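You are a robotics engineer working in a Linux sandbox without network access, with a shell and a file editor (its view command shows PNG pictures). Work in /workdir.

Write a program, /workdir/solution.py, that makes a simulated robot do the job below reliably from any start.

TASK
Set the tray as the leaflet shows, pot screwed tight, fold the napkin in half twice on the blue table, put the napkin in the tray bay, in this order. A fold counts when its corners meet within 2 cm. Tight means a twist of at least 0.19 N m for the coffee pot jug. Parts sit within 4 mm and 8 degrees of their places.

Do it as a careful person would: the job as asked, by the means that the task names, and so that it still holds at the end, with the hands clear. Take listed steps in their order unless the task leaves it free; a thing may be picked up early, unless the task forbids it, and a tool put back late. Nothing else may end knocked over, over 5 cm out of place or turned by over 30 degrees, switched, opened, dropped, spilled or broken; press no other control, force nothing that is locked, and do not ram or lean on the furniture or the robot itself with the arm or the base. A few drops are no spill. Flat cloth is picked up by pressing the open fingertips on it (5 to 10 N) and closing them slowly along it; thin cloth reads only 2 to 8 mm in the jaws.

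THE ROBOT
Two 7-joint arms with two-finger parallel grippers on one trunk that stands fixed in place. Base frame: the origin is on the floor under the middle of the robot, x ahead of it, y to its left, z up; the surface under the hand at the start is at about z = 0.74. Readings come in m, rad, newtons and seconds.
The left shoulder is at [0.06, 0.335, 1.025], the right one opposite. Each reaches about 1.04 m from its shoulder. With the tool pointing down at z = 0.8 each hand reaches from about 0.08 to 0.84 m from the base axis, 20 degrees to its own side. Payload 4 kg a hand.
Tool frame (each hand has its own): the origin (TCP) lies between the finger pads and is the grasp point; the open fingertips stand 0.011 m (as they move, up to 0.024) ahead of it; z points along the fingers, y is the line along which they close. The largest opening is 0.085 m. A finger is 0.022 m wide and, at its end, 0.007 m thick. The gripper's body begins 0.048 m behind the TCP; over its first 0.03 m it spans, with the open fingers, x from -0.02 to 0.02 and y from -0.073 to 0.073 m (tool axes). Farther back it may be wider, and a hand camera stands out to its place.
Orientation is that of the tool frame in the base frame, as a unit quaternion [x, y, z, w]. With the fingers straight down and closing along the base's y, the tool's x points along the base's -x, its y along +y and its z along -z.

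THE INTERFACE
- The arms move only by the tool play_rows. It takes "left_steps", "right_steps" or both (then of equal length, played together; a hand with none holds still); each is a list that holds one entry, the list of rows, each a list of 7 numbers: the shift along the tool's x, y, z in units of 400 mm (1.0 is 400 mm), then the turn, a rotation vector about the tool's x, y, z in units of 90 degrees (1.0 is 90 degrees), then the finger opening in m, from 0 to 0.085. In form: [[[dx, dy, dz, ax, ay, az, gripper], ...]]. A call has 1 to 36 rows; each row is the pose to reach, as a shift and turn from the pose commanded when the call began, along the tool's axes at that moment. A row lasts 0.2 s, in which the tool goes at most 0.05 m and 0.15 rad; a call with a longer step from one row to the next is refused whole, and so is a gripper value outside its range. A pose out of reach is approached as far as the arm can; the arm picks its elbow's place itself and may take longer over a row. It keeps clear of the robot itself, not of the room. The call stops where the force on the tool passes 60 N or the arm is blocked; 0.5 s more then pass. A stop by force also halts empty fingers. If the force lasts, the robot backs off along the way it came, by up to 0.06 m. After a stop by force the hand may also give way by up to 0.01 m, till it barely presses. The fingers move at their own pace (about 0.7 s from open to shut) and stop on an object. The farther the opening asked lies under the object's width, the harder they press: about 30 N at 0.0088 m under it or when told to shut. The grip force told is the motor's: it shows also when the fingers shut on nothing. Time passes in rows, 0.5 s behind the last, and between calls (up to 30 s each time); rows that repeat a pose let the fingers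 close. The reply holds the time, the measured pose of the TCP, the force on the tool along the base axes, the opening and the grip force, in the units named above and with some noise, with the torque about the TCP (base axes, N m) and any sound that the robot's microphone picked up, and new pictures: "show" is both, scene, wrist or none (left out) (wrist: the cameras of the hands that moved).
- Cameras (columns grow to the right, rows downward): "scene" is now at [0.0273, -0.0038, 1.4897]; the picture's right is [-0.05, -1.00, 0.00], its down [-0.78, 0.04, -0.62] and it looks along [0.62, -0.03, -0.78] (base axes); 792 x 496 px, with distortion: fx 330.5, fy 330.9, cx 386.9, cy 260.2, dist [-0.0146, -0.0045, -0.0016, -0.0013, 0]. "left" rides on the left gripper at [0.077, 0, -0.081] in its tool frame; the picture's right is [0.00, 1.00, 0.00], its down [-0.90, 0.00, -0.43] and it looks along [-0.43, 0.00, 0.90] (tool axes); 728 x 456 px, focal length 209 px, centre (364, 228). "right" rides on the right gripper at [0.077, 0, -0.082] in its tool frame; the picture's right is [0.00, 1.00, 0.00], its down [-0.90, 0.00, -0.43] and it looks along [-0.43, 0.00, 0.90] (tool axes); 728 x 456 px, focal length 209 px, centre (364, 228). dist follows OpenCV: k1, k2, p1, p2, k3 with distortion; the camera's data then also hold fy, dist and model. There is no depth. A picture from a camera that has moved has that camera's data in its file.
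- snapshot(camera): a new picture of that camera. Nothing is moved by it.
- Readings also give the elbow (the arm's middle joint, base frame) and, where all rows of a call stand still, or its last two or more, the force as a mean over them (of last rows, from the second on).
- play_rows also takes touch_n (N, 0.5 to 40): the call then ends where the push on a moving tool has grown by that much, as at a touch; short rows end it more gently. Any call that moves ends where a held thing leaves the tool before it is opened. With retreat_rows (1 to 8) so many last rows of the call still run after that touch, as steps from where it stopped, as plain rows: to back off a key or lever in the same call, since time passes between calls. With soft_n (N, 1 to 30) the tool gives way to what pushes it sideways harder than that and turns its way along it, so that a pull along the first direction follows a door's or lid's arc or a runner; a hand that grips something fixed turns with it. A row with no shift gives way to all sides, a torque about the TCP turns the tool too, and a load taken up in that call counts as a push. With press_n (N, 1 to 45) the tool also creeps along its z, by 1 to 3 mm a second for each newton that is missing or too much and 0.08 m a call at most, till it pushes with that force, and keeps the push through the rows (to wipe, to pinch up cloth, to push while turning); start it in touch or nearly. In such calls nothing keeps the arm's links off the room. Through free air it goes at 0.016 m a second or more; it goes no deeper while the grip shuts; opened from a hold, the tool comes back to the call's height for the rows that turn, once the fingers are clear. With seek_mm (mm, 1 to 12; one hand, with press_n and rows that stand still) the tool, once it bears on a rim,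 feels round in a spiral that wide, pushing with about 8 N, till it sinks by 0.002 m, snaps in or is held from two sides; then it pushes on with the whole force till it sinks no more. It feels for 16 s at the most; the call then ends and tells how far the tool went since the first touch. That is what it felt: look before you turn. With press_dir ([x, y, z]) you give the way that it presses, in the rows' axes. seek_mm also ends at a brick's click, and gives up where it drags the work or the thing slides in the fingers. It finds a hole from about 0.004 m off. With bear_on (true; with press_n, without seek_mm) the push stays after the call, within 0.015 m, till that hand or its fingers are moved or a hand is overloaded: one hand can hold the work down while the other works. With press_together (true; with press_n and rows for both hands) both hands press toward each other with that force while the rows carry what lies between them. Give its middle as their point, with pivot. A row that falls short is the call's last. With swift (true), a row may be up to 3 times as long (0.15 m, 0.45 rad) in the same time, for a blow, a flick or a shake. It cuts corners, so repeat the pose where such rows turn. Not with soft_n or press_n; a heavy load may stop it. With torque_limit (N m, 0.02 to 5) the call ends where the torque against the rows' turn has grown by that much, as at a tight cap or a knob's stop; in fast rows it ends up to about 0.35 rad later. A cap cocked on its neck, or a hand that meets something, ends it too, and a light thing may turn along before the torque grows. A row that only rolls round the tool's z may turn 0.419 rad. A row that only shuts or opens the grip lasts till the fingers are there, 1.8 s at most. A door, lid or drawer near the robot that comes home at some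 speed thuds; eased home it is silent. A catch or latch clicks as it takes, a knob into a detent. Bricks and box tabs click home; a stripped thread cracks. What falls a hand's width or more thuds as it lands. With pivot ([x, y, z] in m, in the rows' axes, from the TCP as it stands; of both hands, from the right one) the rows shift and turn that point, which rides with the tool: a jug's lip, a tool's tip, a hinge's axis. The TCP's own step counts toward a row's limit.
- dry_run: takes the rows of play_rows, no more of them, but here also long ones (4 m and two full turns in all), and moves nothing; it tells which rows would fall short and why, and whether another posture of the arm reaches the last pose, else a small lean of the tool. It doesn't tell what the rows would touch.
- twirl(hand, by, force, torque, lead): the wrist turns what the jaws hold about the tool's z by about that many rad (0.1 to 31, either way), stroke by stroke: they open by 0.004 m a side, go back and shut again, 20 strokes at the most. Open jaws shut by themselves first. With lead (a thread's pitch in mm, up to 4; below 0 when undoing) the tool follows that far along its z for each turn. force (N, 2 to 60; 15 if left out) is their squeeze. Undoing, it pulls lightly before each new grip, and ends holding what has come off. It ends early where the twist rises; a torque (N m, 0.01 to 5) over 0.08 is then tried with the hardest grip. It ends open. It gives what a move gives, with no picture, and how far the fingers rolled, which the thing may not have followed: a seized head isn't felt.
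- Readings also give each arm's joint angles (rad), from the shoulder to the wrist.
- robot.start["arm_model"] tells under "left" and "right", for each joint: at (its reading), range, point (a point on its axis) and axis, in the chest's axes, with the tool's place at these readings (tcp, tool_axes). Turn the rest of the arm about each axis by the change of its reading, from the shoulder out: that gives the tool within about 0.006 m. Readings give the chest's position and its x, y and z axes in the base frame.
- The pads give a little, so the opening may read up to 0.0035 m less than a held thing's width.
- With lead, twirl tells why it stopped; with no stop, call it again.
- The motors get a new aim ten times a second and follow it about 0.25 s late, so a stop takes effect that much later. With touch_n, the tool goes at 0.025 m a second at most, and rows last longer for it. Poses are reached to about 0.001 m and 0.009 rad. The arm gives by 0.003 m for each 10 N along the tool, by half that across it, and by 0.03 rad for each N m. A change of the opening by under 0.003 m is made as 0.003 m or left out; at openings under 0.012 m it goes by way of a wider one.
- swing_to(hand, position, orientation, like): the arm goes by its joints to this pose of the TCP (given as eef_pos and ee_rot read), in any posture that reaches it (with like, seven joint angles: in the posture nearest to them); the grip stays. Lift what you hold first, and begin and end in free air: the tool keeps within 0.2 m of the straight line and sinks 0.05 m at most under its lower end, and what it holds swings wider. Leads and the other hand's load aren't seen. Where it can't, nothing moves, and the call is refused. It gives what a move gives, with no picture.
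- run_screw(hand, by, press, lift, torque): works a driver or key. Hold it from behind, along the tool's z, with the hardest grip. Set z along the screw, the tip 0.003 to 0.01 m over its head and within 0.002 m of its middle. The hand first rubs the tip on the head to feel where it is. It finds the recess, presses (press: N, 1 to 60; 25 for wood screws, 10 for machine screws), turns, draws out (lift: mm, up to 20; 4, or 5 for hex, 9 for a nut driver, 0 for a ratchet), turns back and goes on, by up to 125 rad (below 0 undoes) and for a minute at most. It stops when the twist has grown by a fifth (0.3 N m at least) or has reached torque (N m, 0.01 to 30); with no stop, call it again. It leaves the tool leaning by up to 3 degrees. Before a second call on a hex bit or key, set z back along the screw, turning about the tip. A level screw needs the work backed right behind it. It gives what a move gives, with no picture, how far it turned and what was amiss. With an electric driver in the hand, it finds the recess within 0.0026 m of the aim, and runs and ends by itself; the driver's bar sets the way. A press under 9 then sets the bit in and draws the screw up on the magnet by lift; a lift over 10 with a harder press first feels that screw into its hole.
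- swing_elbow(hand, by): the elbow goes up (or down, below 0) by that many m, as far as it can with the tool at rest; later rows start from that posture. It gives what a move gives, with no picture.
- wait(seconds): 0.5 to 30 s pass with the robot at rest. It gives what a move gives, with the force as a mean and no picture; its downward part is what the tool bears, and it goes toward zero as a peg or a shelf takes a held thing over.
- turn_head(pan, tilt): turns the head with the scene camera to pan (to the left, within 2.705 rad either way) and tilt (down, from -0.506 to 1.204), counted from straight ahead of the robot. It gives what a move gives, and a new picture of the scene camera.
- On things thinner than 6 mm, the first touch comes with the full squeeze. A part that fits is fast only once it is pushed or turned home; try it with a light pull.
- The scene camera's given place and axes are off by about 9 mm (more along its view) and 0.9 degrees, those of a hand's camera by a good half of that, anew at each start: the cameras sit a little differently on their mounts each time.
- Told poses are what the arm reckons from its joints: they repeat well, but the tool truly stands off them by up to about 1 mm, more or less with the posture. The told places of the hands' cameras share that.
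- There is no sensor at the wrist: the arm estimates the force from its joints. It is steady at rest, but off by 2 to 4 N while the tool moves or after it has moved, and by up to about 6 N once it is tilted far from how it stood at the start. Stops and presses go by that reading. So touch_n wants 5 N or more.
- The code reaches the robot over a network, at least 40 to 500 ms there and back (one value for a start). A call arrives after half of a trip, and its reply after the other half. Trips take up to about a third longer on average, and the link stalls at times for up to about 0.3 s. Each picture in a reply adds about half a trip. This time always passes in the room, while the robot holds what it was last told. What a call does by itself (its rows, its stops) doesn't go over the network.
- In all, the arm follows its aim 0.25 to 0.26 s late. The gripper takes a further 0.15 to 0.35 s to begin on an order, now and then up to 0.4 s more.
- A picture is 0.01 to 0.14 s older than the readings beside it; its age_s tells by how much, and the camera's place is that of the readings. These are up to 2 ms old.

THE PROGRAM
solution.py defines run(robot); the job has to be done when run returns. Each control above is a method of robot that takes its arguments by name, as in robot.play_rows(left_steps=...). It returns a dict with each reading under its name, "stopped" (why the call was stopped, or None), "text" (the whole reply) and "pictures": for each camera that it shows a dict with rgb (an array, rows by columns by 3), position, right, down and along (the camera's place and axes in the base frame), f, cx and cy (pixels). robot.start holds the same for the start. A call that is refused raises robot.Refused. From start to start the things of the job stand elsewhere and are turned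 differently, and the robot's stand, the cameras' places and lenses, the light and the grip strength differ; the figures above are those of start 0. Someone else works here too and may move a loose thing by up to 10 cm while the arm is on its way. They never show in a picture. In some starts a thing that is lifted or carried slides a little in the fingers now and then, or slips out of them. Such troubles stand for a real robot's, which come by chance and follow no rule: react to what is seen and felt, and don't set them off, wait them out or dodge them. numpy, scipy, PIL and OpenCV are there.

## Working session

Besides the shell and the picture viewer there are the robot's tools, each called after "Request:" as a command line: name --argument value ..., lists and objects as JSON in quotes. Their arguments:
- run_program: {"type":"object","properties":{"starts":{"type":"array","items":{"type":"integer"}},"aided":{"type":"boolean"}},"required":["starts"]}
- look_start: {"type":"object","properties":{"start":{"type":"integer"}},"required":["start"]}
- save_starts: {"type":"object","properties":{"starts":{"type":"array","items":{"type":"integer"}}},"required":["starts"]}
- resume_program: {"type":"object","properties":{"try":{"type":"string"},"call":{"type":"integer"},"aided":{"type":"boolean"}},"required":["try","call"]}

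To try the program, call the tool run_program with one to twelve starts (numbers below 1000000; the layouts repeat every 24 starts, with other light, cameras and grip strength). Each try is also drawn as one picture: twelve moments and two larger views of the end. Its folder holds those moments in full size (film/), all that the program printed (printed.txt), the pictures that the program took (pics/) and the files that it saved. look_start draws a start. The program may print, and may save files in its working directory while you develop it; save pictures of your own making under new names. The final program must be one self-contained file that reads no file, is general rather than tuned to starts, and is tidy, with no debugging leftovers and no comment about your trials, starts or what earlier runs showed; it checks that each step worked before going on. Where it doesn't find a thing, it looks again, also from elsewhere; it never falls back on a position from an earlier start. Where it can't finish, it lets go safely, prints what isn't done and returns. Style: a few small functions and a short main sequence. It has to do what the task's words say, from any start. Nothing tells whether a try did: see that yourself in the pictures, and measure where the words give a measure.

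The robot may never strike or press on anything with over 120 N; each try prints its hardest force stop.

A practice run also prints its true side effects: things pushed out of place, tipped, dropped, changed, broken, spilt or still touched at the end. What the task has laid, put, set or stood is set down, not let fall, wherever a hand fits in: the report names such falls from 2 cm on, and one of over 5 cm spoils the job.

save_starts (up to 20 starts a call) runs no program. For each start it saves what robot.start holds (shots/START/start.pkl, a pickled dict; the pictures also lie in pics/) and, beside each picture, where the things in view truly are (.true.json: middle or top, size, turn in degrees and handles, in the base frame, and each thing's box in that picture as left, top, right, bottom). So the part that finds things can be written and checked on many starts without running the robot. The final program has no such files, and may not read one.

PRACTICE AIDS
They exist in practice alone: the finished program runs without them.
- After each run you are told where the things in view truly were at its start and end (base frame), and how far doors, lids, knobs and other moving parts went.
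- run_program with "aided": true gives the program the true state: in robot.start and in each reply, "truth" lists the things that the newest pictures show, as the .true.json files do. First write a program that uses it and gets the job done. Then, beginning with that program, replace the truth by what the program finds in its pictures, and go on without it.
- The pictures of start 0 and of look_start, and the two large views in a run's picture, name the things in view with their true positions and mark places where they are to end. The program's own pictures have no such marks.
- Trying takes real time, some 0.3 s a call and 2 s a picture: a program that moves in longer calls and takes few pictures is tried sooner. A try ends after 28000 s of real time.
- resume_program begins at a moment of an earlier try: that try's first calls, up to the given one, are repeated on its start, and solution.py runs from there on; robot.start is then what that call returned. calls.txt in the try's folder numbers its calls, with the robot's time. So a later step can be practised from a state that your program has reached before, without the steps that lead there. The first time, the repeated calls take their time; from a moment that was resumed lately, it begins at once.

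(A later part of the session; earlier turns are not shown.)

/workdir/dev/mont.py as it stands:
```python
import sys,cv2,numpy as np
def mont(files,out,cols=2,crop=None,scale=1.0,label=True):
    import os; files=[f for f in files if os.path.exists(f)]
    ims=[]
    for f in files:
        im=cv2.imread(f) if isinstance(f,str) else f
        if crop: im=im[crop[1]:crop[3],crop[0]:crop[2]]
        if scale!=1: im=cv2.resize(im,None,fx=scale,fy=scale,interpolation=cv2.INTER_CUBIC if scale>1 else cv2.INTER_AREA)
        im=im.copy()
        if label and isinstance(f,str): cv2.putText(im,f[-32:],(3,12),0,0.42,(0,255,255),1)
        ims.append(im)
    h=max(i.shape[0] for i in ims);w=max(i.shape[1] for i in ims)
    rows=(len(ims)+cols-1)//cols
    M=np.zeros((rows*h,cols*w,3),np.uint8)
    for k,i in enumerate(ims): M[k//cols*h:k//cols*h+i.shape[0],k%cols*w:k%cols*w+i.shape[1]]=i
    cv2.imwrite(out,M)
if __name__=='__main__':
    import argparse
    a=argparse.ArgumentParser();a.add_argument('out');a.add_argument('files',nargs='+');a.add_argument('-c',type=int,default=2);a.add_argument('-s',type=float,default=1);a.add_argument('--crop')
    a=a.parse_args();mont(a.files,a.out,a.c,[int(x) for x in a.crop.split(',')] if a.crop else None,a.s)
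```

```bash
cd /workdir
cat dev/geo.py; cat dev/base.py; cat dev/e3.py; cat dev/e4.py; cat v/tab.txt | cut -c1-260
```

```text
import json,cv2,numpy as np,glob
from scipy.spatial.transform import Rotation as Rot
from scipy.optimize import least_squares
def load(png):
    d=json.load(open(png[:-4]+'.json')); d['rgb']=cv2.imread(png)[:,:,::-1].copy()
    for k in ('position','right','down','along'): d[k]=np.array(d[k])
    return d
def cam(d,cal=None):
    A=np.c_[d['right'],d['down'],d['along']]; u,_,vt=np.linalg.svd(A); A=u@vt; p=d['position']
    if cal is not None: p=p+A@cal[:3]; A=A@Rot.from_rotvec(cal[3:6]).as_matrix()
    return p,A
def proj(d,P,cal=None):
    p,A=cam(d,cal); q=(np.asarray(P)-p)@A; x=q[...,0]/q[...,2]; y=q[...,1]/q[...,2]
    if 'dist' in d:
        k1,k2,p1,p2,k3=d['dist']; r=x*x+y*y; g=1+r*(k1+r*(k2+r*k3))
        x,y=x*g+2*p1*x*y+p2*(r+2*x*x),y*g+p1*(r+2*y*y)+2*p2*x*y
    return np.stack([d['f']*x+d['cx'],d.get('fy',d['f'])*y+d['cy']],-1)
def plane(d,o,u,v,hu,hv,res,cal=None):
    a=np.arange(-hu,hu+1e-9,res); b=np.arange(-hv,hv+1e-9,res)
    P=np.array(o)+a[None,:,None]*np.array(u)+b[:,None,None]*np.array(v)
    m=proj(d,P,cal).astype(np.float32)
    return cv2.remap(d['rgb'],m[...,0],m[...,1],cv2.INTER_CUBIC)
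def ba(pics,verbose=True):
    sift=cv2.SIFT_create(contrastThreshold=0.015); K=[]
    for d in pics:
        g=cv2.cvtColor(d['rgb'],cv2.COLOR_RGB2GRAY); m=np.ones_like(g); m[265:]=0
        g2=cv2.resize(g,None,fx=2,fy=2,interpolation=cv2.INTER_CUBIC)
        k,de=sift.detectAndCompute(g2,cv2.resize(m,None,fx=2,fy=2)); K.append((np.array([x.pt for x in k])/2-0.25-0.125,de))
    M=[]
    for i in range(len(pics)):
        for j in range(i):
            ms=cv2.BFMatcher().knnMatch(K[i][1],K[j][1],k=2)
            ms=[a for a,b in ms if a.distance<0.75*b.distance]
            if len(ms)>6 and np.linalg.norm(pics[i]['position']-pics[j]['position'])>0.02: M.append((i,j,K[i][0][[a.queryIdx for a in ms]],K[j][0][[a.trainIdx for a in ms]]))
    def ray(d,uv,cal):
        p,A=cam(d,cal); r=np.c_[(uv[:,0]-d['cx'])/d['f'],(uv[:,1]-d['cy'])/d['f'],np.ones(len(uv))]@A.T
        return p,r/np.linalg.norm(r,axis=1)[:,None]
    def res(cal):
        o=[]
        for i,j,a,b in M:
            p,r=ray(pics[i],a,cal); q,s=ray(pics[j],b,cal); t=(q-p)/np.linalg.norm(q-p)
            n1=np.cross(t,r);n2=np.cross(t,s)
            o.append(np.sum(n1*s,1)/np.sqrt(np.sum(n1**2,1)+np.sum(n2**2,1))*209)
        return np.concatenate(o)
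    x=np.zeros(6)
    for fs in (3,1,0.4): r=least_squares(res,x,loss='cauchy',f_scale=fs,x_scale=0.01); x=r.x
    e=r.fun; ok=abs(e)<1
    if verbose: print('n',len(e),ok.sum(),'rms',e[ok].std(),'cal',np.round(x[:3]*1e3,2),np.round(np.degrees(x[3:]),3),'sd',np.round(np.sqrt(np.diag(np.linalg.inv(r.jac.T@r.jac)))*0.4*1e3,2))
    return x
if __name__=='__main__':
    P=[load(p) for p in sorted(glob.glob('runs/00[34]_start0/pics/*right.png'))]
    x=ba(P); np.save('v/cal0r.npy',x)
import numpy as np, cv2, pickle
from scipy.spatial.transform import Rotation as Rot

def down(yaw=0.0, lean=0.0):
    """Tool axes: fingers down, camera on the -x side, turned by yaw about z; lean tips the fingers away from the camera's side."""
    R0 = np.diag([-1.0, 1.0, -1.0])
    return Rot.from_euler('z', yaw).as_matrix() @ Rot.from_euler('y', -lean).as_matrix() @ R0

class Arm:
    def __init__(s, robot, name):
        s.robot, s.name = robot, name
        s.grip = 0.085
        s.read(robot.start)
    def read(s, r):
        s.r = r
        s.p = np.array(r[s.name + '_eef_pos']); s.R = Rot.from_quat(r[s.name + '_ee_rot']).as_matrix()
        s.F = np.array(r[s.name + '_wrist_force']); s.T = np.array(r[s.name + '_torque']); s.w = r[s.name + '_gripper_width']
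        s.q = np.array(r[s.name + '_joint angles'])
        return r
    def rows(s, p=None, R=None, grip=None, step=0.04, turn=0.13, n=None):
        p = s.p if p is None else np.array(p, float); R = s.R if R is None else R
        if grip is not None: s.grip = grip
        d = s.R.T @ (p - s.p); a = Rot.from_matrix(s.R.T @ R).as_rotvec()
        n = n or max(1, int(np.ceil(max(np.linalg.norm(d) / step, np.linalg.norm(a) / turn))))
        return [[*(d * k / n / 0.4), *(a * k / n / (np.pi / 2)), s.grip] for k in range(1, n + 1)]
    def play(s, rows, **kw):
        return s.read(s.robot.play_rows(**{s.name + '_steps': [[[float(x) for x in r] for r in rows]]}, **kw))
    def go(s, p=None, R=None, grip=None, step=0.04, turn=0.13, fine=False, **kw):
        p = s.p if p is None else np.array(p, float); R = s.R if R is None else R
        for _ in range(5):
            rows = s.rows(p, R, grip, step, turn)
            r = s.play(rows[:36], **kw)
            if len(rows) <= 36 or r['stopped']: break
        if fine and not r['stopped']:
            r = s.play(s.rows(p, R))
        return r
    def snap(s):
        return s.robot.snapshot(camera=s.name)['pictures'][s.name]
    def st(s):
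        return f"{s.name} p={np.round(s.p,4)} F={np.round(s.F,1)} T={np.round(s.T,3)} w={s.w:.4f} q={np.round(s.q,2)} stop={s.r['stopped']}"

def truth(r, name):
    return [t for t in r['truth'] if t['name'] == name]

def pose(head, lean):
    """camera on top; fingers lean toward heading"""
    return down(np.pi + head, -lean)
def tip(w): return 0.024 - (0.057 - np.sqrt(0.057**2 - max(w/2 - 0.0063, 0)**2))
def at(pt, R, w, depth): return np.array(pt, float) - R[:, 2] * (tip(w) - depth)
def heading(arm, p): return np.arctan2(p[1] - (0.335 if arm.name == 'left' else -0.335), p[0] - 0.06)
def look(robot):
    r = robot.snapshot(camera='scene'); return r
def tell(r, *names):
    for t in r['truth']:
        if any(n in t['name'] for n in names): print('   ', t['name'], t.get('centre'), 'yaw', t.get('yaw'), 'tilt', t.get('tilt'), t.get('foot_top_z'), {k: v for k, v in t.items() if k not in ('name','centre','yaw','tilt','foot_top_z','size','box')})
UP = np.array([0, 0, 1.0])
def flip(A):
    s = 1 if A.name == 'left' else -1
    A.go([0.45, 0.35 * s, 1.0], down(1.5 * s)); A.go([0.45, 0.35 * s, 1.0], down(3.0 * s, -0.3))
LIKE = {'right': [-0.3, 0.8, -1.0, 1.5, 0.8, 1.0, -0.7], 'left': [-0.3, 0.8, -1.0, 1.5, 0.8, 1.0, -0.7]}
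def swing(A, p, R, like=None):
    return A.read(A.robot.swing_to(hand=A.name, position=[float(x) for x in p], orientation=Rot.from_matrix(R).as_quat().tolist(), like=like or LIKE[A.name]))
def find(robot, A, name, near):
    r = robot.snapshot(camera=A.name); c = [t for t in r['truth'] if t['name'] == name]
    t = min(c, key=lambda t: np.linalg.norm(np.array(t['centre'][:2]) - near[:2])); p = np.array(t['centre'][:2])
    if 'jug' in name: y = np.radians(t['yaw']); p = p - 0.010 * np.array([np.cos(y), np.sin(y)])
    return p
def carry(robot, A, name, src, dst, w, depth, lean=0.3, hs=None, hd=None, op=0.018, over=0.05, release=True, squeeze=0.005):
    src = np.array(src)
    for k in range(3):
        R = pose(heading(A, src) if hs is None else hs, lean)
        p = at(src, R, w, depth)
        A.go(np.r_[p[:2], max(0.87, A.p[2]) if k == 0 else 0.86], R, grip=min(0.085, w + op)); A.go(p + 0.035 * UP, R, fine=True)
        c = find(robot, A, name, src); d = np.linalg.norm(c - src[:2]); src[:2] = c
        if d < 0.002: break
    A.go(p, R, step=0.01); print(name, 'at', A.st())
    A.play(A.rows(grip=w - squeeze)); print(' grip', A.st(), A.r[A.name + '_grip_force'])
    R2 = pose(heading(A, dst) if hd is None else hd, lean); p2 = at(dst, R2, w, depth)
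    zc = max(p[2] + 0.09, p2[2] + over)
    A.go(np.r_[p[:2], zc], R, step=0.02); A.snap()
    A.go(np.r_[p2[:2], zc], R2); A.go(p2 + over * UP, R2, fine=True); print(' over', A.st()); A.snap()
    A.go(p2 + 0.012 * UP, R2, step=0.01, touch_n=8); print(' near', A.st())
    A.go(p2 - 0.004 * UP, R2, step=0.003, touch_n=6); print(' down', A.st(), 'dz', np.round(A.p - p2, 4))
    if release:
        A.play(A.rows(grip=w + 0.012)); A.go(A.p + 0.06 * UP, step=0.02); r = robot.snapshot(camera=A.name); tell(r, name)
def run(robot):
    L, A = Arm(robot, 'left'), Arm(robot, 'right')
    T = robot.start['truth']
    def th(n, i=0): return [t for t in T if t['name'] == n][i]
    def xy(n, i=0): return np.array(th(n, i)['centre'][:2])
    swing(L, [0.5, 0.4, 1.0], pose(0, 0.3)); swing(A, [0.5, -0.2, 1.0], pose(0, 0.3)); print(L.st()); print(A.st())
    pot = xy('coffee tray') + [0.055, 0.139]
    carry(robot, A, 'coffee pot boiler', [*xy('coffee pot boiler'), 0.74 + 0.053], [*pot, 0.745 + 0.053], 0.054, 0.004, over=0.03, lean=0.65)
    carry(robot, A, 'coffee funnel', [*xy('coffee funnel'), th('coffee funnel')['foot_top_z'][1] - 0.001], [*pot, 0.745 + 0.065], 0.046, 0.005, over=0.06)
    carry(robot, A, 'filter gasket', [*xy('filter gasket'), 0.7635], [*pot, 0.745 + 0.069], 0.046, 0.003, over=0.02)
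    y = np.radians(th('coffee pot jug')['yaw']); c = xy('coffee pot jug') - 0.010 * np.array([np.cos(y), np.sin(y)])
    h = (y + np.pi / 2) % np.pi - np.pi / 2
    carry(robot, A, 'coffee pot jug', [*c, 0.74 + 0.068], [*pot, 0.745 + 0.054 + 0.068], 0.072, 0.012, lean=0, hs=h, hd=0.5, over=0.04, release=False)
    r = robot.snapshot(camera='scene'); tell(r, 'pot', 'funnel', 'gasket')
def brief(robot):
    r = robot.snapshot(camera='scene')
    d = {t['name'][-3:]: t for t in r['truth']}
    return f"jug {d['jug']['yaw']} boiler {d['ler']['yaw']} rel {(d['jug']['yaw']-d['ler']['yaw']+180)%360-180} tilt {d['jug']['tilt']} z {d['jug']['centre'][2]} tray {d['ray']['centre'][:2]}"
def hd(A): return np.degrees(np.arctan2(A.R[1, 1], A.R[0, 1])) + 90
def stroke(A, c, a, step=0.08, **kw):
    n = int(np.ceil(abs(a) / step)); up = A.R.T @ UP
    rows = [[0, 0, 0, *(up * a * (i + 1) / n / (np.pi / 2)), A.grip] for i in range(n)]
    if 'press_n' in kw: kw['press_dir'] = (-up).tolist()
    return A.play(rows, pivot=(A.R.T @ (c - A.p)).tolist(), **kw)
def run(robot):
    L, A = Arm(robot, 'left'), Arm(robot, 'right')
    A.play(A.rows(grip=0.085)); A.go(A.p + 0.04 * UP)
    c = np.array([0.6738, -0.061, 0.871]); h = np.radians(52)
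    A.go(R=pose(-1.0, 0)); R = pose(h, 0.5); p = at(c, R, 0.072, 0.016)
    A.go(p + 0.045 * UP, R); A.go(p, fine=True); A.play(A.rows(grip=0.0)); print(A.st(), brief(robot))
    def do(a, f):
        r = stroke(A, c, a, **({'press_n': f} if f else {})); T = A.T[2]
        print(a, f, 'hd', round(hd(A), 1), 'z', A.p[2], A.F, T, A.w, (r['stopped'] or '')[:80], brief(robot))
    do(0.25, 0); do(-0.5, 0); do(-0.3, 4); do(0.25, 0); do(-0.3, 8); do(0.2, 0); do(-0.3, 14); do(0.2, 0); do(0.2, 4); do(0.2, 8); do(0.2, 12); do(-0.5, 0)
== coffee pot boiler
0 {'centre': [0.812, 0.027, 0.772], 'size': [0.071, 0.071, 0.064], 'yaw': -70.0, 'tilt': 0, 'foot_top_z': [0.74, 0.804]}
1 {'centre': [0.785, 0.073, 0.772], 'size': [0.071, 0.071, 0.064], 'yaw': -69.0, 'tilt': 0, 'foot_top_z': [0.74, 0.804]}
2 {'centre': [0.703, 0.123, 0.772], 'size': [0.071, 0.071, 0.064], 'yaw': -106.0, 'tilt': 0, 'foot_top_z': [0.74, 0.804]}
3 {'centre': [0.829, -0.126, 0.772], 'size': [0.071, 0.071, 0.064], 'yaw': -115.0, 'tilt': 0, 'foot_top_z': [0.74, 0.804]}
4 {'centre': [0.702, -0.025, 0.772], 'size': [0.071, 0.071, 0.064], 'yaw': -80.0, 'tilt': 0, 'foot_top_z': [0.74, 0.804]}
5 {'centre': [0.7, -0.075, 0.772], 'size': [0.071, 0.071, 0.064], 'yaw': -90.0, 'tilt': 0, 'foot_top_z': [0.74, 0.804]}
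6 {'centre': [0.769, -0.034, 0.772], 'size': [0.071, 0.071, 0.064], 'yaw': 70.0, 'tilt': 0, 'foot_top_z': [0.74, 0.804]}
7 {'centre': [0.771, 0.101, 0.772], 'size': [0.071, 0.071, 0.064], 'yaw': 6.0, 'tilt': 0, 'foot_top_z': [0.74, 0.804]}
8 {'centre': [0.826, 0.125, 0.772], 'size': [0.071, 0.071, 0.064], 'yaw': 18.0, 'tilt': 0, 'foot_top_z': [0.74, 0.804]}
9 {'centre': [0.831, 0.083, 0.772], 'size': [0.071, 0.071, 0.064], 'yaw': 160.0, 'tilt': 0, 'foot_top_z': [0.74, 0.804]}
10 {'centre': [0.891, -0.11, 0.772], 'size': [0.071, 0.071, 0.064], 'yaw': -92.0, 'tilt': 0, 'foot_top_z': [0.74, 0.804]}
11 {'centre': [0.747, 0.003, 0.772], 'size': [0.071, 0.071, 0.064], 'yaw': -82.0, 'tilt': 0, 'foot_top_z': [0.74, 0.804]}
12 {'centre': [0.815, 0.069, 0.772], 'size': [0.071, 0.071, 0.064], 'yaw': -1.0, 'tilt': 0, 'foot_top_z': [0.74, 0.804]}
13 {'centre': [0.866, 0.107, 0.772], 'size': [0.071, 0.071, 0.064], 'yaw': -4.0, 'tilt': 0, 'foot_top_z': [0.74, 0.804]}
14 {'centre': [0.797, 0.028, 0.772], 'size': [0.071, 0.071, 0.064], 'yaw': -178.0, 'tilt': 0, 'foot_top_z': [0.74, 0.804]}
15 {'centre': [0.784, 0.03, 0.772], 'size': [0.071, 0.071, 0.064], 'yaw': -106.0, 'tilt': 0, 'foot_top_z': [0.74, 0.804]}
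16 {'centre': [0.838, 0.112, 0.772], 'size': [0.071, 0.071, 0.064], 'yaw': 174.0, 'tilt': 0, 'foot_top_z': [0.74, 0.804]}
17 {'centre': [0.795, -0.032, 0.772], 'size': [0.071, 0.071, 0.064], 'yaw': -10.0, 'tilt': 0, 'foot_top_z': [0.74, 0.804]}
18 {'centre': [0.805, -0.078, 0.772], 'size': [0.071, 0.071, 0.064], 'yaw': -114.0, 'tilt': 0, 'foot_top_z': [0.74, 0.804]}
19 {'centre': [0.836, -0.073, 0.772], 'size': [0.071, 0.071, 0.064], 'yaw': -102.0, 'tilt': 0, 'foot_top_z': [0.74, 0.804]}
20 {'centre': [0.75, 0.039, 0.772], 'size': [0.071, 0.071, 0.064], 'yaw': 162.0, 'tilt': 0, 'foot_top_z': [0.74, 0.804]}
21 {'centre': [0.763, 0.022, 0.772], 'size': [0.071, 0.071, 0.064], 'yaw': -16.0, 'tilt': 0, 'foot_top_z': [0.74, 0.804]}
22 {'centre': [0.847, 0.101, 0.772], 'size': [0.071, 0.071, 0.064], 'yaw': -21.0, 'tilt': 0, 'foot_top_z': [0.74, 0.804]}
23 {'centre': [0.787, 0.037, 0.772], 'size': [0.071, 0.071, 0.064], 'yaw': 13.0, 'tilt': 0, 'foot_top_z': [0.74, 0.804]}
24 {'centre': [0.812, 0.027, 0.772], 'size': [0.071, 0.071, 0.064], 'yaw': -70.0, 'tilt': 0, 'foot_top_z': [0.74, 0.804]}
25 {'centre': [0.785, 0.073, 0.772], 'size': [0.071, 0.071, 0.064], 'yaw': -69.0, 'tilt': 0, 'foot_top_z': [0.74, 0.804]}
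== coffee funnel
0 {'centre': [0.53, -0.155, 0.779], 'size': [0.046, 0.046, 0.049], 'yaw': -90.0, 'tilt': 0, 'foot_top_z': [0.754, 0.804]}
1 {'centre': [0.477, -0.16, 0.779], 'size': [0.046, 0.046, 0.049], 'yaw': -94.0, 'tilt': 0, 'foot_top_z': [0.754, 0.804]}
2 {'centre': [0.445, -0.117, 0.765], 'size': [0.046, 0.046, 0.049], 'yaw': -4.0, 'tilt': 0, 'foot_top_z': [0.74, 0.789]}
3 {'centre': [0.52, -0.388, 0.779], 'size': [0.046, 0.046, 0.049], 'yaw': -96.0, 'tilt': 0, 'foot_top_z': [0.754, 0.804]}
4 {'centre': [0.523, -0.033, 0.765], 'size': [0.046, 0.046, 0.049], 'yaw': 0.0, 'tilt': 0, 'foot_top_z': [0.74, 0.789]}
5 {'centre': [0.425, -0.244, 0.779], 'size': [0.046, 0.046, 0.049], 'yaw': -86.0, 'tilt': 0, 'foot_top_z': [0.754, 0.804]}
6 {'centre': [0.68, 0.073, 0.765], 'size': [0.046, 0.046, 0.049], 'yaw': -24.0, 'tilt': 0, 'foot_top_z': [0.74, 0.789]}
7 {'centre': [0.436, -0.121, 0.765], 'size': [0.046, 0.046, 0.049], 'yaw': -21.0, 'tilt': 0, 'foot_top_z': [0.74, 0.789]}
8 {'centre': [0.487, -0.127, 0.779], 'size': [0.046, 0.046, 0.049], 'yaw': -99.0, 'tilt': 0, 'foot_top_z': [0.754, 0.804]}
9 {'centre': [0.455, -0.442, 0.765], 'size': [0.046, 0.046, 0.049], 'yaw': -136.0, 'tilt': 0, 'foot_top_z': [0.74, 0.789]}
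10 {'centre': [0.482, -0.268, 0.779], 'size': [0.046, 0.046, 0.049], 'yaw': -85.0, 'tilt': 0, 'foot_top_z': [0.754, 0.804]}
11 {'centre': [0.465, 0.107, 0.765], 'size': [0.046, 0.046, 0.049], 'yaw': -64.0, 'tilt': 0, 'foot_top_z': [0.74, 0.789]}
< truncated lines 212-410 >
....112, 0.073, 0.07], 'yaw': -1.0, 'tilt': 0, 'foot_top_z': [0.74, 0.81]}
23 {'centre': [0.47, -0.036, 0.775], 'size': [0.112, 0.073, 0.07], 'yaw': 83.0, 'tilt': 0, 'foot_top_z': [0.74, 0.81]}
24 {'centre': [0.532, -0.05, 0.775], 'size': [0.112, 0.073, 0.07], 'yaw': 90.0, 'tilt': 0, 'foot_top_z': [0.74, 0.81]}
25 {'centre': [0.481, -0.056, 0.775], 'size': [0.112, 0.073, 0.07], 'yaw': 4.0, 'tilt': 0, 'foot_top_z': [0.74, 0.81]}
== napkin
0 {'centre': [0.713, 0.273, 0.74], 'corners': [[0.872, 0.411, 0.742], [0.57, 0.443, 0.741], [0.545, 0.141, 0.741], [0.847, 0.11, 0.741]], 'top_z': 0.742, 'lies_open': 1.0}
1 {'centre': [0.599, 0.327, 0.74], 'corners': [[0.775, 0.211, 0.741], [0.71, 0.506, 0.742], [0.412, 0.447, 0.741], [0.477, 0.152, 0.741]], 'top_z': 0.742, 'lies_open': 1.0}
2 {'centre': [0.539, 0.376, 0.74], 'corners': [[0.703, 0.508, 0.742], [0.402, 0.551, 0.741], [0.366, 0.251, 0.741], [0.667, 0.208, 0.741]], 'top_z': 0.742, 'lies_open': 1.0}
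3 {'centre': [0.678, 0.186, 0.74], 'corners': [[0.86, 0.291, 0.742], [0.57, 0.38, 0.741], [0.487, 0.089, 0.741], [0.778, 0.0, 0.741]], 'top_z': 0.742, 'lies_open': 1.0}
4 {'centre': [0.547, 0.244, 0.74], 'corners': [[0.697, 0.392, 0.742], [0.394, 0.404, 0.741], [0.387, 0.102, 0.741], [0.691, 0.09, 0.741]], 'top_z': 0.742, 'lies_open': 1.0}
5 {'centre': [0.571, 0.205, 0.74], 'corners': [[0.758, 0.108, 0.741], [0.664, 0.395, 0.742], [0.374, 0.306, 0.741], [0.467, 0.019, 0.741]], 'top_z': 0.742, 'lies_open': 1.0}
6 {'centre': [0.624, 0.297, 0.74], 'corners': [[0.794, 0.422, 0.742], [0.495, 0.477, 0.741], [0.446, 0.179, 0.741], [0.745, 0.124, 0.741]], 'top_z': 0.742, 'lies_open': 1.0}
7 {'centre': [0.647, 0.371, 0.74], 'corners': [[0.824, 0.256, 0.741], [0.758, 0.551, 0.742], [0.46, 0.49, 0.741], [0.526, 0.195, 0.741]], 'top_z': 0.742, 'lies_open': 1.0}
8 {'centre': [0.634, 0.382, 0.74], 'corners': [[0.805, 0.259, 0.741], [0.753, 0.557, 0.742], [0.452, 0.509, 0.741], [0.505, 0.212, 0.741]], 'top_z': 0.742, 'lies_open': 1.0}
9 {'centre': [0.669, 0.37, 0.74], 'corners': [[0.85, 0.263, 0.741], [0.772, 0.554, 0.742], [0.477, 0.481, 0.741], [0.556, 0.189, 0.741]], 'top_z': 0.742, 'lies_open': 1.0}
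10 {'centre': [0.696, 0.169, 0.74], 'corners': [[0.846, 0.317, 0.742], [0.542, 0.329, 0.741], [0.537, 0.027, 0.741], [0.84, 0.015, 0.741]], 'top_z': 0.742, 'lies_open': 1.0}
11 {'centre': [0.677, 0.253, 0.74], 'corners': [[0.827, 0.105, 0.741], [0.821, 0.407, 0.742], [0.517, 0.406, 0.741], [0.524, 0.104, 0.741]], 'top_z': 0.742, 'lies_open': 1.0}
12 {'centre': [0.651, 0.292, 0.74], 'corners': [[0.804, 0.147, 0.741], [0.792, 0.449, 0.742], [0.488, 0.443, 0.741], [0.501, 0.141, 0.741]], 'top_z': 0.742, 'lies_open': 1.0}
13 {'centre': [0.732, 0.372, 0.74], 'corners': [[0.917, 0.271, 0.741], [0.829, 0.56, 0.742], [0.537, 0.477, 0.741], [0.625, 0.188, 0.741]], 'top_z': 0.742, 'lies_open': 1.0}
14 {'centre': [0.573, 0.311, 0.74], 'corners': [[0.721, 0.161, 0.741], [0.72, 0.463, 0.742], [0.416, 0.468, 0.741], [0.417, 0.165, 0.741]], 'top_z': 0.742, 'lies_open': 1.0}
15 {'centre': [0.66, 0.341, 0.74], 'corners': [[0.856, 0.263, 0.741], [0.734, 0.539, 0.742], [0.454, 0.422, 0.741], [0.576, 0.145, 0.741]], 'top_z': 0.742, 'lies_open': 1.0}
16 {'centre': [0.556, 0.343, 0.74], 'corners': [[0.706, 0.492, 0.742], [0.402, 0.503, 0.741], [0.397, 0.2, 0.741], [0.701, 0.19, 0.741]], 'top_z': 0.742, 'lies_open': 1.0}
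17 {'centre': [0.649, 0.276, 0.74], 'corners': [[0.828, 0.387, 0.742], [0.535, 0.466, 0.741], [0.462, 0.173, 0.741], [0.755, 0.094, 0.741]], 'top_z': 0.742, 'lies_open': 1.0}
18 {'centre': [0.686, 0.198, 0.74], 'corners': [[0.839, 0.053, 0.741], [0.827, 0.355, 0.742], [0.523, 0.349, 0.741], [0.535, 0.047, 0.741]], 'top_z': 0.742, 'lies_open': 1.0}
19 {'centre': [0.606, 0.219, 0.74], 'corners': [[0.755, 0.07, 0.741], [0.751, 0.372, 0.742], [0.447, 0.374, 0.741], [0.452, 0.071, 0.741]], 'top_z': 0.742, 'lies_open': 1.0}
20 {'centre': [0.672, 0.279, 0.74], 'corners': [[0.831, 0.141, 0.741], [0.806, 0.442, 0.742], [0.503, 0.422, 0.741], [0.528, 0.121, 0.741]], 'top_z': 0.742, 'lies_open': 1.0}
21 {'centre': [0.604, 0.334, 0.74], 'corners': [[0.783, 0.445, 0.742], [0.49, 0.524, 0.741], [0.417, 0.231, 0.741], [0.71, 0.152, 0.741]], 'top_z': 0.742, 'lies_open': 1.0}
22 {'centre': [0.609, 0.391, 0.74], 'corners': [[0.796, 0.489, 0.742], [0.509, 0.589, 0.741], [0.416, 0.301, 0.741], [0.703, 0.202, 0.741]], 'top_z': 0.742, 'lies_open': 1.0}
23 {'centre': [0.635, 0.305, 0.74], 'corners': [[0.797, 0.171, 0.741], [0.765, 0.471, 0.742], [0.463, 0.445, 0.741], [0.495, 0.144, 0.741]], 'top_z': 0.742, 'lies_open': 1.0}
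24 {'centre': [0.713, 0.273, 0.74], 'corners': [[0.872, 0.411, 0.742], [0.57, 0.443, 0.741], [0.545, 0.141, 0.741], [0.847, 0.11, 0.741]], 'top_z': 0.742, 'lies_open': 1.0}
25 {'centre': [0.599, 0.327, 0.74], 'corners': [[0.775, 0.211, 0.741], [0.711, 0.506, 0.742], [0.413, 0.447, 0.741], [0.477, 0.152, 0.741]], 'top_z': 0.742, 'lies_open': 1.0}
== blue table
0 {'top': [0.815, 0.0, 0.74], 'size': [1.38, 0.7], 'yaw': -90.0}
1 {'top': [0.765, 0.0, 0.74], 'size': [1.38, 0.7], 'yaw': -90.0}
2 {'top': [0.715, 0.05, 0.74], 'size': [1.38, 0.7], 'yaw': -90.0}
3 {'top': [0.815, -0.15, 0.74], 'size': [1.38, 0.7], 'yaw': -90.0}
4 {'top': [0.715, -0.05, 0.74], 'size': [1.38, 0.7], 'yaw': -90.0}
6 {'top': [0.765, -0.05, 0.74], 'size': [1.38, 0.7], 'yaw': -90.0}
7 {'top': [0.765, 0.05, 0.74], 'size': [1.38, 0.7], 'yaw': -90.0}
8 {'top': [0.765, 0.05, 0.74], 'size': [1.38, 0.7], 'yaw': -90.0}
9 {'top': [0.765, 0.05, 0.74], 'size': [1.38, 0.7], 'yaw': -90.0}
10 {'top': [0.765, -0.1, 0.74], 'size': [1.38, 0.7], 'yaw': -90.0}
11 {'top': [0.765, -0.05, 0.74], 'size': [1.38, 0.7], 'yaw': -90.0}
12 {'top': [0.815, 0.0, 0.74], 'size': [1.38, 0.7], 'yaw': -90.0}
13 {'top': [0.815, 0.05, 0.74], 'size': [1.38, 0.7], 'yaw': -90.0}
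14 {'top': [0.765, 0.0, 0.74], 'size': [1.38, 0.7], 'yaw': -90.0}
15 {'top': [0.765, 0.0, 0.74], 'size': [1.38, 0.7], 'yaw': -90.0}
16 {'top': [0.715, 0.05, 0.74], 'size': [1.38, 0.7], 'yaw': -90.0}
17 {'top': [0.765, -0.05, 0.74], 'size': [1.38, 0.7], 'yaw': -90.0}
18 {'top': [0.815, -0.1, 0.74], 'size': [1.38, 0.7], 'yaw': -90.0}
19 {'top': [0.765, -0.1, 0.74], 'size': [1.38, 0.7], 'yaw': -90.0}
20 {'top': [0.765, 0.0, 0.74], 'size': [1.38, 0.7], 'yaw': -90.0}
21 {'top': [0.765, 0.0, 0.74], 'size': [1.38, 0.7], 'yaw': -90.0}
22 {'top': [0.765, 0.05, 0.74], 'size': [1.38, 0.7], 'yaw': -90.0}
23 {'top': [0.765, 0.0, 0.74], 'size': [1.38, 0.7], 'yaw': -90.0}
24 {'top': [0.815, 0.0, 0.74], 'size': [1.38, 0.7], 'yaw': -90.0}
25 {'top': [0.765, 0.0, 0.74], 'size': [1.38, 0.7], 'yaw': -90.0}
== tray bay
0 {'top': [0.72, -0.332, 0.745], 'size': [0.21, 0.214], 'yaw': -90.0}
1 {'top': [0.67, -0.332, 0.745], 'size': [0.21, 0.214], 'yaw': -90.0}
2 {'top': [0.62, -0.282, 0.745], 'size': [0.21, 0.214], 'yaw': -90.0}
3 {'top': [0.72, -0.482, 0.745], 'size': [0.21, 0.214], 'yaw': -90.0}
4 {'top': [0.62, -0.382, 0.745], 'size': [0.21, 0.214], 'yaw': -90.0}
5 {'top': [0.62, -0.432, 0.745], 'size': [0.21, 0.214], 'yaw': -90.0}
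6 {'top': [0.67, -0.382, 0.745], 'size': [0.21, 0.214], 'yaw': -90.0}
7 {'top': [0.67, -0.282, 0.745], 'size': [0.21, 0.214], 'yaw': -90.0}
8 {'top': [0.67, -0.282, 0.745], 'size': [0.21, 0.214], 'yaw': -90.0}
9 {'top': [0.67, -0.282, 0.745], 'size': [0.21, 0.214], 'yaw': -90.0}
10 {'top': [0.67, -0.432, 0.745], 'size': [0.21, 0.214], 'yaw': -90.0}
11 {'top': [0.67, -0.382, 0.745], 'size': [0.21, 0.214], 'yaw': -90.0}
12 {'top': [0.72, -0.332, 0.745], 'size': [0.21, 0.214], 'yaw': -90.0}
13 {'top': [0.72, -0.282, 0.745], 'size': [0.21, 0.214], 'yaw': -90.0}
14 {'top': [0.67, -0.332, 0.745], 'size': [0.21, 0.214], 'yaw': -90.0}
15 {'top': [0.67, -0.332, 0.745], 'size': [0.21, 0.214], 'yaw': -90.0}
16 {'top': [0.62, -0.282, 0.745], 'size': [0.21, 0.214], 'yaw': -90.0}
17 {'top': [0.67, -0.382, 0.745], 'size': [0.21, 0.214], 'yaw': -90.0}
18 {'top': [0.72, -0.432, 0.745], 'size': [0.21, 0.214], 'yaw': -90.0}
19 {'top': [0.67, -0.432, 0.745], 'size': [0.21, 0.214], 'yaw': -90.0}
20 {'top': [0.67, -0.332, 0.745], 'size': [0.21, 0.214], 'yaw': -90.0}
21 {'top': [0.67, -0.332, 0.745], 'size': [0.21, 0.214], 'yaw': -90.0}
22 {'top': [0.67, -0.282, 0.745], 'size': [0.21, 0.214], 'yaw': -90.0}
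23 {'top': [0.67, -0.332, 0.745], 'size': [0.21, 0.214], 'yaw': -90.0}
24 {'top': [0.72, -0.332, 0.745], 'size': [0.21, 0.214], 'yaw': -90.0}
25 {'top': [0.67, -0.332, 0.745], 'size': [0.21, 0.214], 'yaw': -90.0}
== funnel rest
0 {'centre': [0.53, -0.19, 0.759], 'size': [0.13, 0.056, 0.039], 'yaw': -90.0, 'tilt': 0, 'foot_top_z': [0.74, 0.779]}
1 {'centre': [0.474, -0.195, 0.759], 'size': [0.13, 0.056, 0.039], 'yaw': -94.0, 'tilt': 0, 'foot_top_z': [0.74, 0.779]}
2 {'centre': [0.41, -0.159, 0.759], 'size': [0.13, 0.056, 0.039], 'yaw': -89.0, 'tilt': 0, 'foot_top_z': [0.74, 0.779]}
3 {'centre': [0.516, -0.423, 0.759], 'size': [0.13, 0.056, 0.039], 'yaw': -96.0, 'tilt': 0, 'foot_top_z': [0.74, 0.779]}
4 {'centre': [0.452, -0.316, 0.759], 'size': [0.13, 0.056, 0.039], 'yaw': -83.0, 'tilt': 0, 'foot_top_z': [0.74, 0.779]}
5 {'centre': [0.427, -0.279, 0.759], 'size': [0.13, 0.056, 0.039], 'yaw': -86.0, 'tilt': 0, 'foot_top_z': [0.74, 0.779]}
6 {'centre': [0.468, -0.232, 0.759], 'size': [0.13, 0.056, 0.039], 'yaw': -86.0, 'tilt': 0, 'foot_top_z': [0.74, 0.779]}
7 {'centre': [0.486, -0.151, 0.759], 'size': [0.13, 0.056, 0.039], 'yaw': -90.0, 'tilt': 0, 'foot_top_z': [0.74, 0.779]}
8 {'centre': [0.482, -0.162, 0.759], 'size': [0.13, 0.056, 0.039], 'yaw': -99.0, 'tilt': 0, 'foot_top_z': [0.74, 0.779]}
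9 {'centre': [0.476, -0.144, 0.759], 'size': [0.13, 0.056, 0.039], 'yaw': -86.0, 'tilt': 0, 'foot_top_z': [0.74, 0.779]}
10 {'centre': [0.485, -0.303, 0.759], 'size': [0.13, 0.056, 0.039], 'yaw': -85.0, 'tilt': 0, 'foot_top_z': [0.74, 0.779]}
11 {'centre': [0.501, -0.24, 0.759], 'size': [0.13, 0.056, 0.039], 'yaw': -99.0, 'tilt': 0, 'foot_top_z': [0.74, 0.779]}
12 {'centre': [0.522, -0.198, 0.759], 'size': [0.13, 0.056, 0.039], 'yaw': -87.0, 'tilt': 0, 'foot_top_z': [0.74, 0.779]}
13 {'centre': [0.539, -0.136, 0.759], 'size': [0.13, 0.056, 0.039], 'yaw': -82.0, 'tilt': 0, 'foot_top_z': [0.74, 0.779]}
14 {'centre': [0.478, -0.188, 0.759], 'size': [0.13, 0.056, 0.039], 'yaw': -87.0, 'tilt': 0, 'foot_top_z': [0.74, 0.779]}
15 {'centre': [0.501, -0.216, 0.759], 'size': [0.13, 0.056, 0.039], 'yaw': -89.0, 'tilt': 0, 'foot_top_z': [0.74, 0.779]}
16 {'centre': [0.455, -0.132, 0.759], 'size': [0.13, 0.056, 0.039], 'yaw': -95.0, 'tilt': 0, 'foot_top_z': [0.74, 0.779]}
17 {'centre': [0.471, -0.253, 0.759], 'size': [0.13, 0.056, 0.039], 'yaw': -74.0, 'tilt': 0, 'foot_top_z': [0.74, 0.779]}
18 {'centre': [0.524, -0.284, 0.759], 'size': [0.13, 0.056, 0.039], 'yaw': -102.0, 'tilt': 0, 'foot_top_z': [0.74, 0.779]}
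19 {'centre': [0.491, -0.35, 0.759], 'size': [0.13, 0.056, 0.039], 'yaw': -97.0, 'tilt': 0, 'foot_top_z': [0.74, 0.779]}
20 {'centre': [0.491, -0.192, 0.759], 'size': [0.13, 0.056, 0.039], 'yaw': -89.0, 'tilt': 0, 'foot_top_z': [0.74, 0.779]}
21 {'centre': [0.491, -0.212, 0.759], 'size': [0.13, 0.056, 0.039], 'yaw': -90.0, 'tilt': 0, 'foot_top_z': [0.74, 0.779]}
22 {'centre': [0.483, -0.153, 0.759], 'size': [0.13, 0.056, 0.039], 'yaw': -85.0, 'tilt': 0, 'foot_top_z': [0.74, 0.779]}
23 {'centre': [0.498, -0.191, 0.759], 'size': [0.13, 0.056, 0.039], 'yaw': -83.0, 'tilt': 0, 'foot_top_z': [0.74, 0.779]}
24 {'centre': [0.53, -0.19, 0.759], 'size': [0.13, 0.056, 0.039], 'yaw': -90.0, 'tilt': 0, 'foot_top_z': [0.74, 0.779]}
25 {'centre': [0.474, -0.195, 0.759], 'size': [0.13, 0.056, 0.039], 'yaw': -94.0, 'tilt': 0, 'foot_top_z': [0.74, 0.779]}
== coffee tray
0 {'centre': [0.72, -0.25, 0.75], 'size': [0.39, 0.23, 0.02], 'yaw': -90.0, 'tilt': 0, 'foot_top_z': [0.74, 0.76]}
1 {'centre': [0.67, -0.25, 0.75], 'size': [0.39, 0.23, 0.02], 'yaw': -90.0, 'tilt': 0, 'foot_top_z': [0.74, 0.76]}
2 {'centre': [0.62, -0.2, 0.75], 'size': [0.39, 0.23, 0.02], 'yaw': -90.0, 'tilt': 0, 'foot_top_z': [0.74, 0.76]}
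3 {'centre': [0.72, -0.4, 0.75], 'size': [0.39, 0.23, 0.02], 'yaw': -90.0, 'tilt': 0, 'foot_top_z': [0.74, 0.76]}
4 {'centre': [0.62, -0.3, 0.75], 'size': [0.39, 0.23, 0.02], 'yaw': -90.0, 'tilt': 0, 'foot_top_z': [0.74, 0.76]}
5 {'centre': [0.62, -0.35, 0.75], 'size': [0.39, 0.23, 0.02], 'yaw': -90.0, 'tilt': 0, 'foot_top_z': [0.74, 0.76]}
6 {'centre': [0.67, -0.3, 0.75], 'size': [0.39, 0.23, 0.02], 'yaw': -90.0, 'tilt': 0, 'foot_top_z': [0.74, 0.76]}
7 {'centre': [0.67, -0.2, 0.75], 'size': [0.39, 0.23, 0.02], 'yaw': -90.0, 'tilt': 0, 'foot_top_z': [0.74, 0.76]}
8 {'centre': [0.67, -0.2, 0.75], 'size': [0.39, 0.23, 0.02], 'yaw': -90.0, 'tilt': 0, 'foot_top_z': [0.74, 0.76]}
9 {'centre': [0.67, -0.2, 0.75], 'size': [0.39, 0.23, 0.02], 'yaw': -90.0, 'tilt': 0, 'foot_top_z': [0.74, 0.76]}
10 {'centre': [0.67, -0.35, 0.75], 'size': [0.39, 0.23, 0.02], 'yaw': -90.0, 'tilt': 0, 'foot_top_z': [0.74, 0.76]}
11 {'centre': [0.67, -0.3, 0.75], 'size': [0.39, 0.23, 0.02], 'yaw': -90.0, 'tilt': 0, 'foot_top_z': [0.74, 0.76]}
12 {'centre': [0.72, -0.25, 0.75], 'size': [0.39, 0.23, 0.02], 'yaw': -90.0, 'tilt': 0, 'foot_top_z': [0.74, 0.76]}
13 {'centre': [0.72, -0.2, 0.75], 'size': [0.39, 0.23, 0.02], 'yaw': -90.0, 'tilt': 0, 'foot_top_z': [0.74, 0.76]}
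14 {'centre': [0.67, -0.25, 0.75], 'size': [0.39, 0.23, 0.02], 'yaw': -90.0, 'tilt': 0, 'foot_top_z': [0.74, 0.76]}
15 {'centre': [0.67, -0.25, 0.75], 'size': [0.39, 0.23, 0.02], 'yaw': -90.0, 'tilt': 0, 'foot_top_z': [0.74, 0.76]}
16 {'centre': [0.62, -0.2, 0.75], 'size': [0.39, 0.23, 0.02], 'yaw': -90.0, 'tilt': 0, 'foot_top_z': [0.74, 0.76]}
17 {'centre': [0.67, -0.3, 0.75], 'size': [0.39, 0.23, 0.02], 'yaw': -90.0, 'tilt': 0, 'foot_top_z': [0.74, 0.76]}
18 {'centre': [0.72, -0.35, 0.75], 'size': [0.39, 0.23, 0.02], 'yaw': -90.0, 'tilt': 0, 'foot_top_z': [0.74, 0.76]}
19 {'centre': [0.67, -0.35, 0.75], 'size': [0.39, 0.23, 0.02], 'yaw': -90.0, 'tilt': 0, 'foot_top_z': [0.74, 0.76]}
20 {'centre': [0.67, -0.25, 0.75], 'size': [0.39, 0.23, 0.02], 'yaw': -90.0, 'tilt': 0, 'foot_top_z': [0.74, 0.76]}
21 {'centre': [0.67, -0.25, 0.75], 'size': [0.39, 0.23, 0.02], 'yaw': -90.0, 'tilt': 0, 'foot_top_z': [0.74, 0.76]}
22 {'centre': [0.67, -0.2, 0.75], 'size': [0.39, 0.23, 0.02], 'yaw': -90.0, 'tilt': 0, 'foot_top_z': [0.74, 0.76]}
23 {'centre': [0.67, -0.25, 0.75], 'size': [0.39, 0.23, 0.02], 'yaw': -90.0, 'tilt': 0, 'foot_top_z': [0.74, 0.76]}
24 {'centre': [0.72, -0.25, 0.75], 'size': [0.39, 0.23, 0.02], 'yaw': -90.0, 'tilt': 0, 'foot_top_z': [0.74, 0.76]}
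25 {'centre': [0.67, -0.25, 0.75], 'size': [0.39, 0.23, 0.02], 'yaw': -90.0, 'tilt': 0, 'foot_top_z': [0.74, 0.76]}
== coffee tray leaflet
5 {'centre': [0.889, -0.34, 0.873], 'size': [0.42, 0.193, 0.265], 'yaw': -96.0, 'tilt': 0, 'foot_top_z': [0.74, 1.005]}
16 {'centre': [0.901, -0.206, 0.873], 'size': [0.42, 0.193, 0.265], 'yaw': -95.0, 'tilt': 0, 'foot_top_z': [0.74, 1.005]}
```

```bash
cd /workdir; ls runs/006_start2/pics/*.png | wc -l; ls runs/006_start2/pics/*right.png | xargs -n1 basename | tr '\n' ' '; python dev/mont.py v/m.png $(ls runs/006_start2/pics/*right.png | sed -n '2p;3p;4p;6p;8p;10p') -c 2 -s 1
```

```text
19
000_right.png 009_right.png 014_right.png 018_right.png 024_right.png 029_right.png 034_right.png 039_right.png 045_right.png 050_right.png 055_right.png 059_right.png 065_right.png 070_right.png 075_right.png 080_right.png 
```

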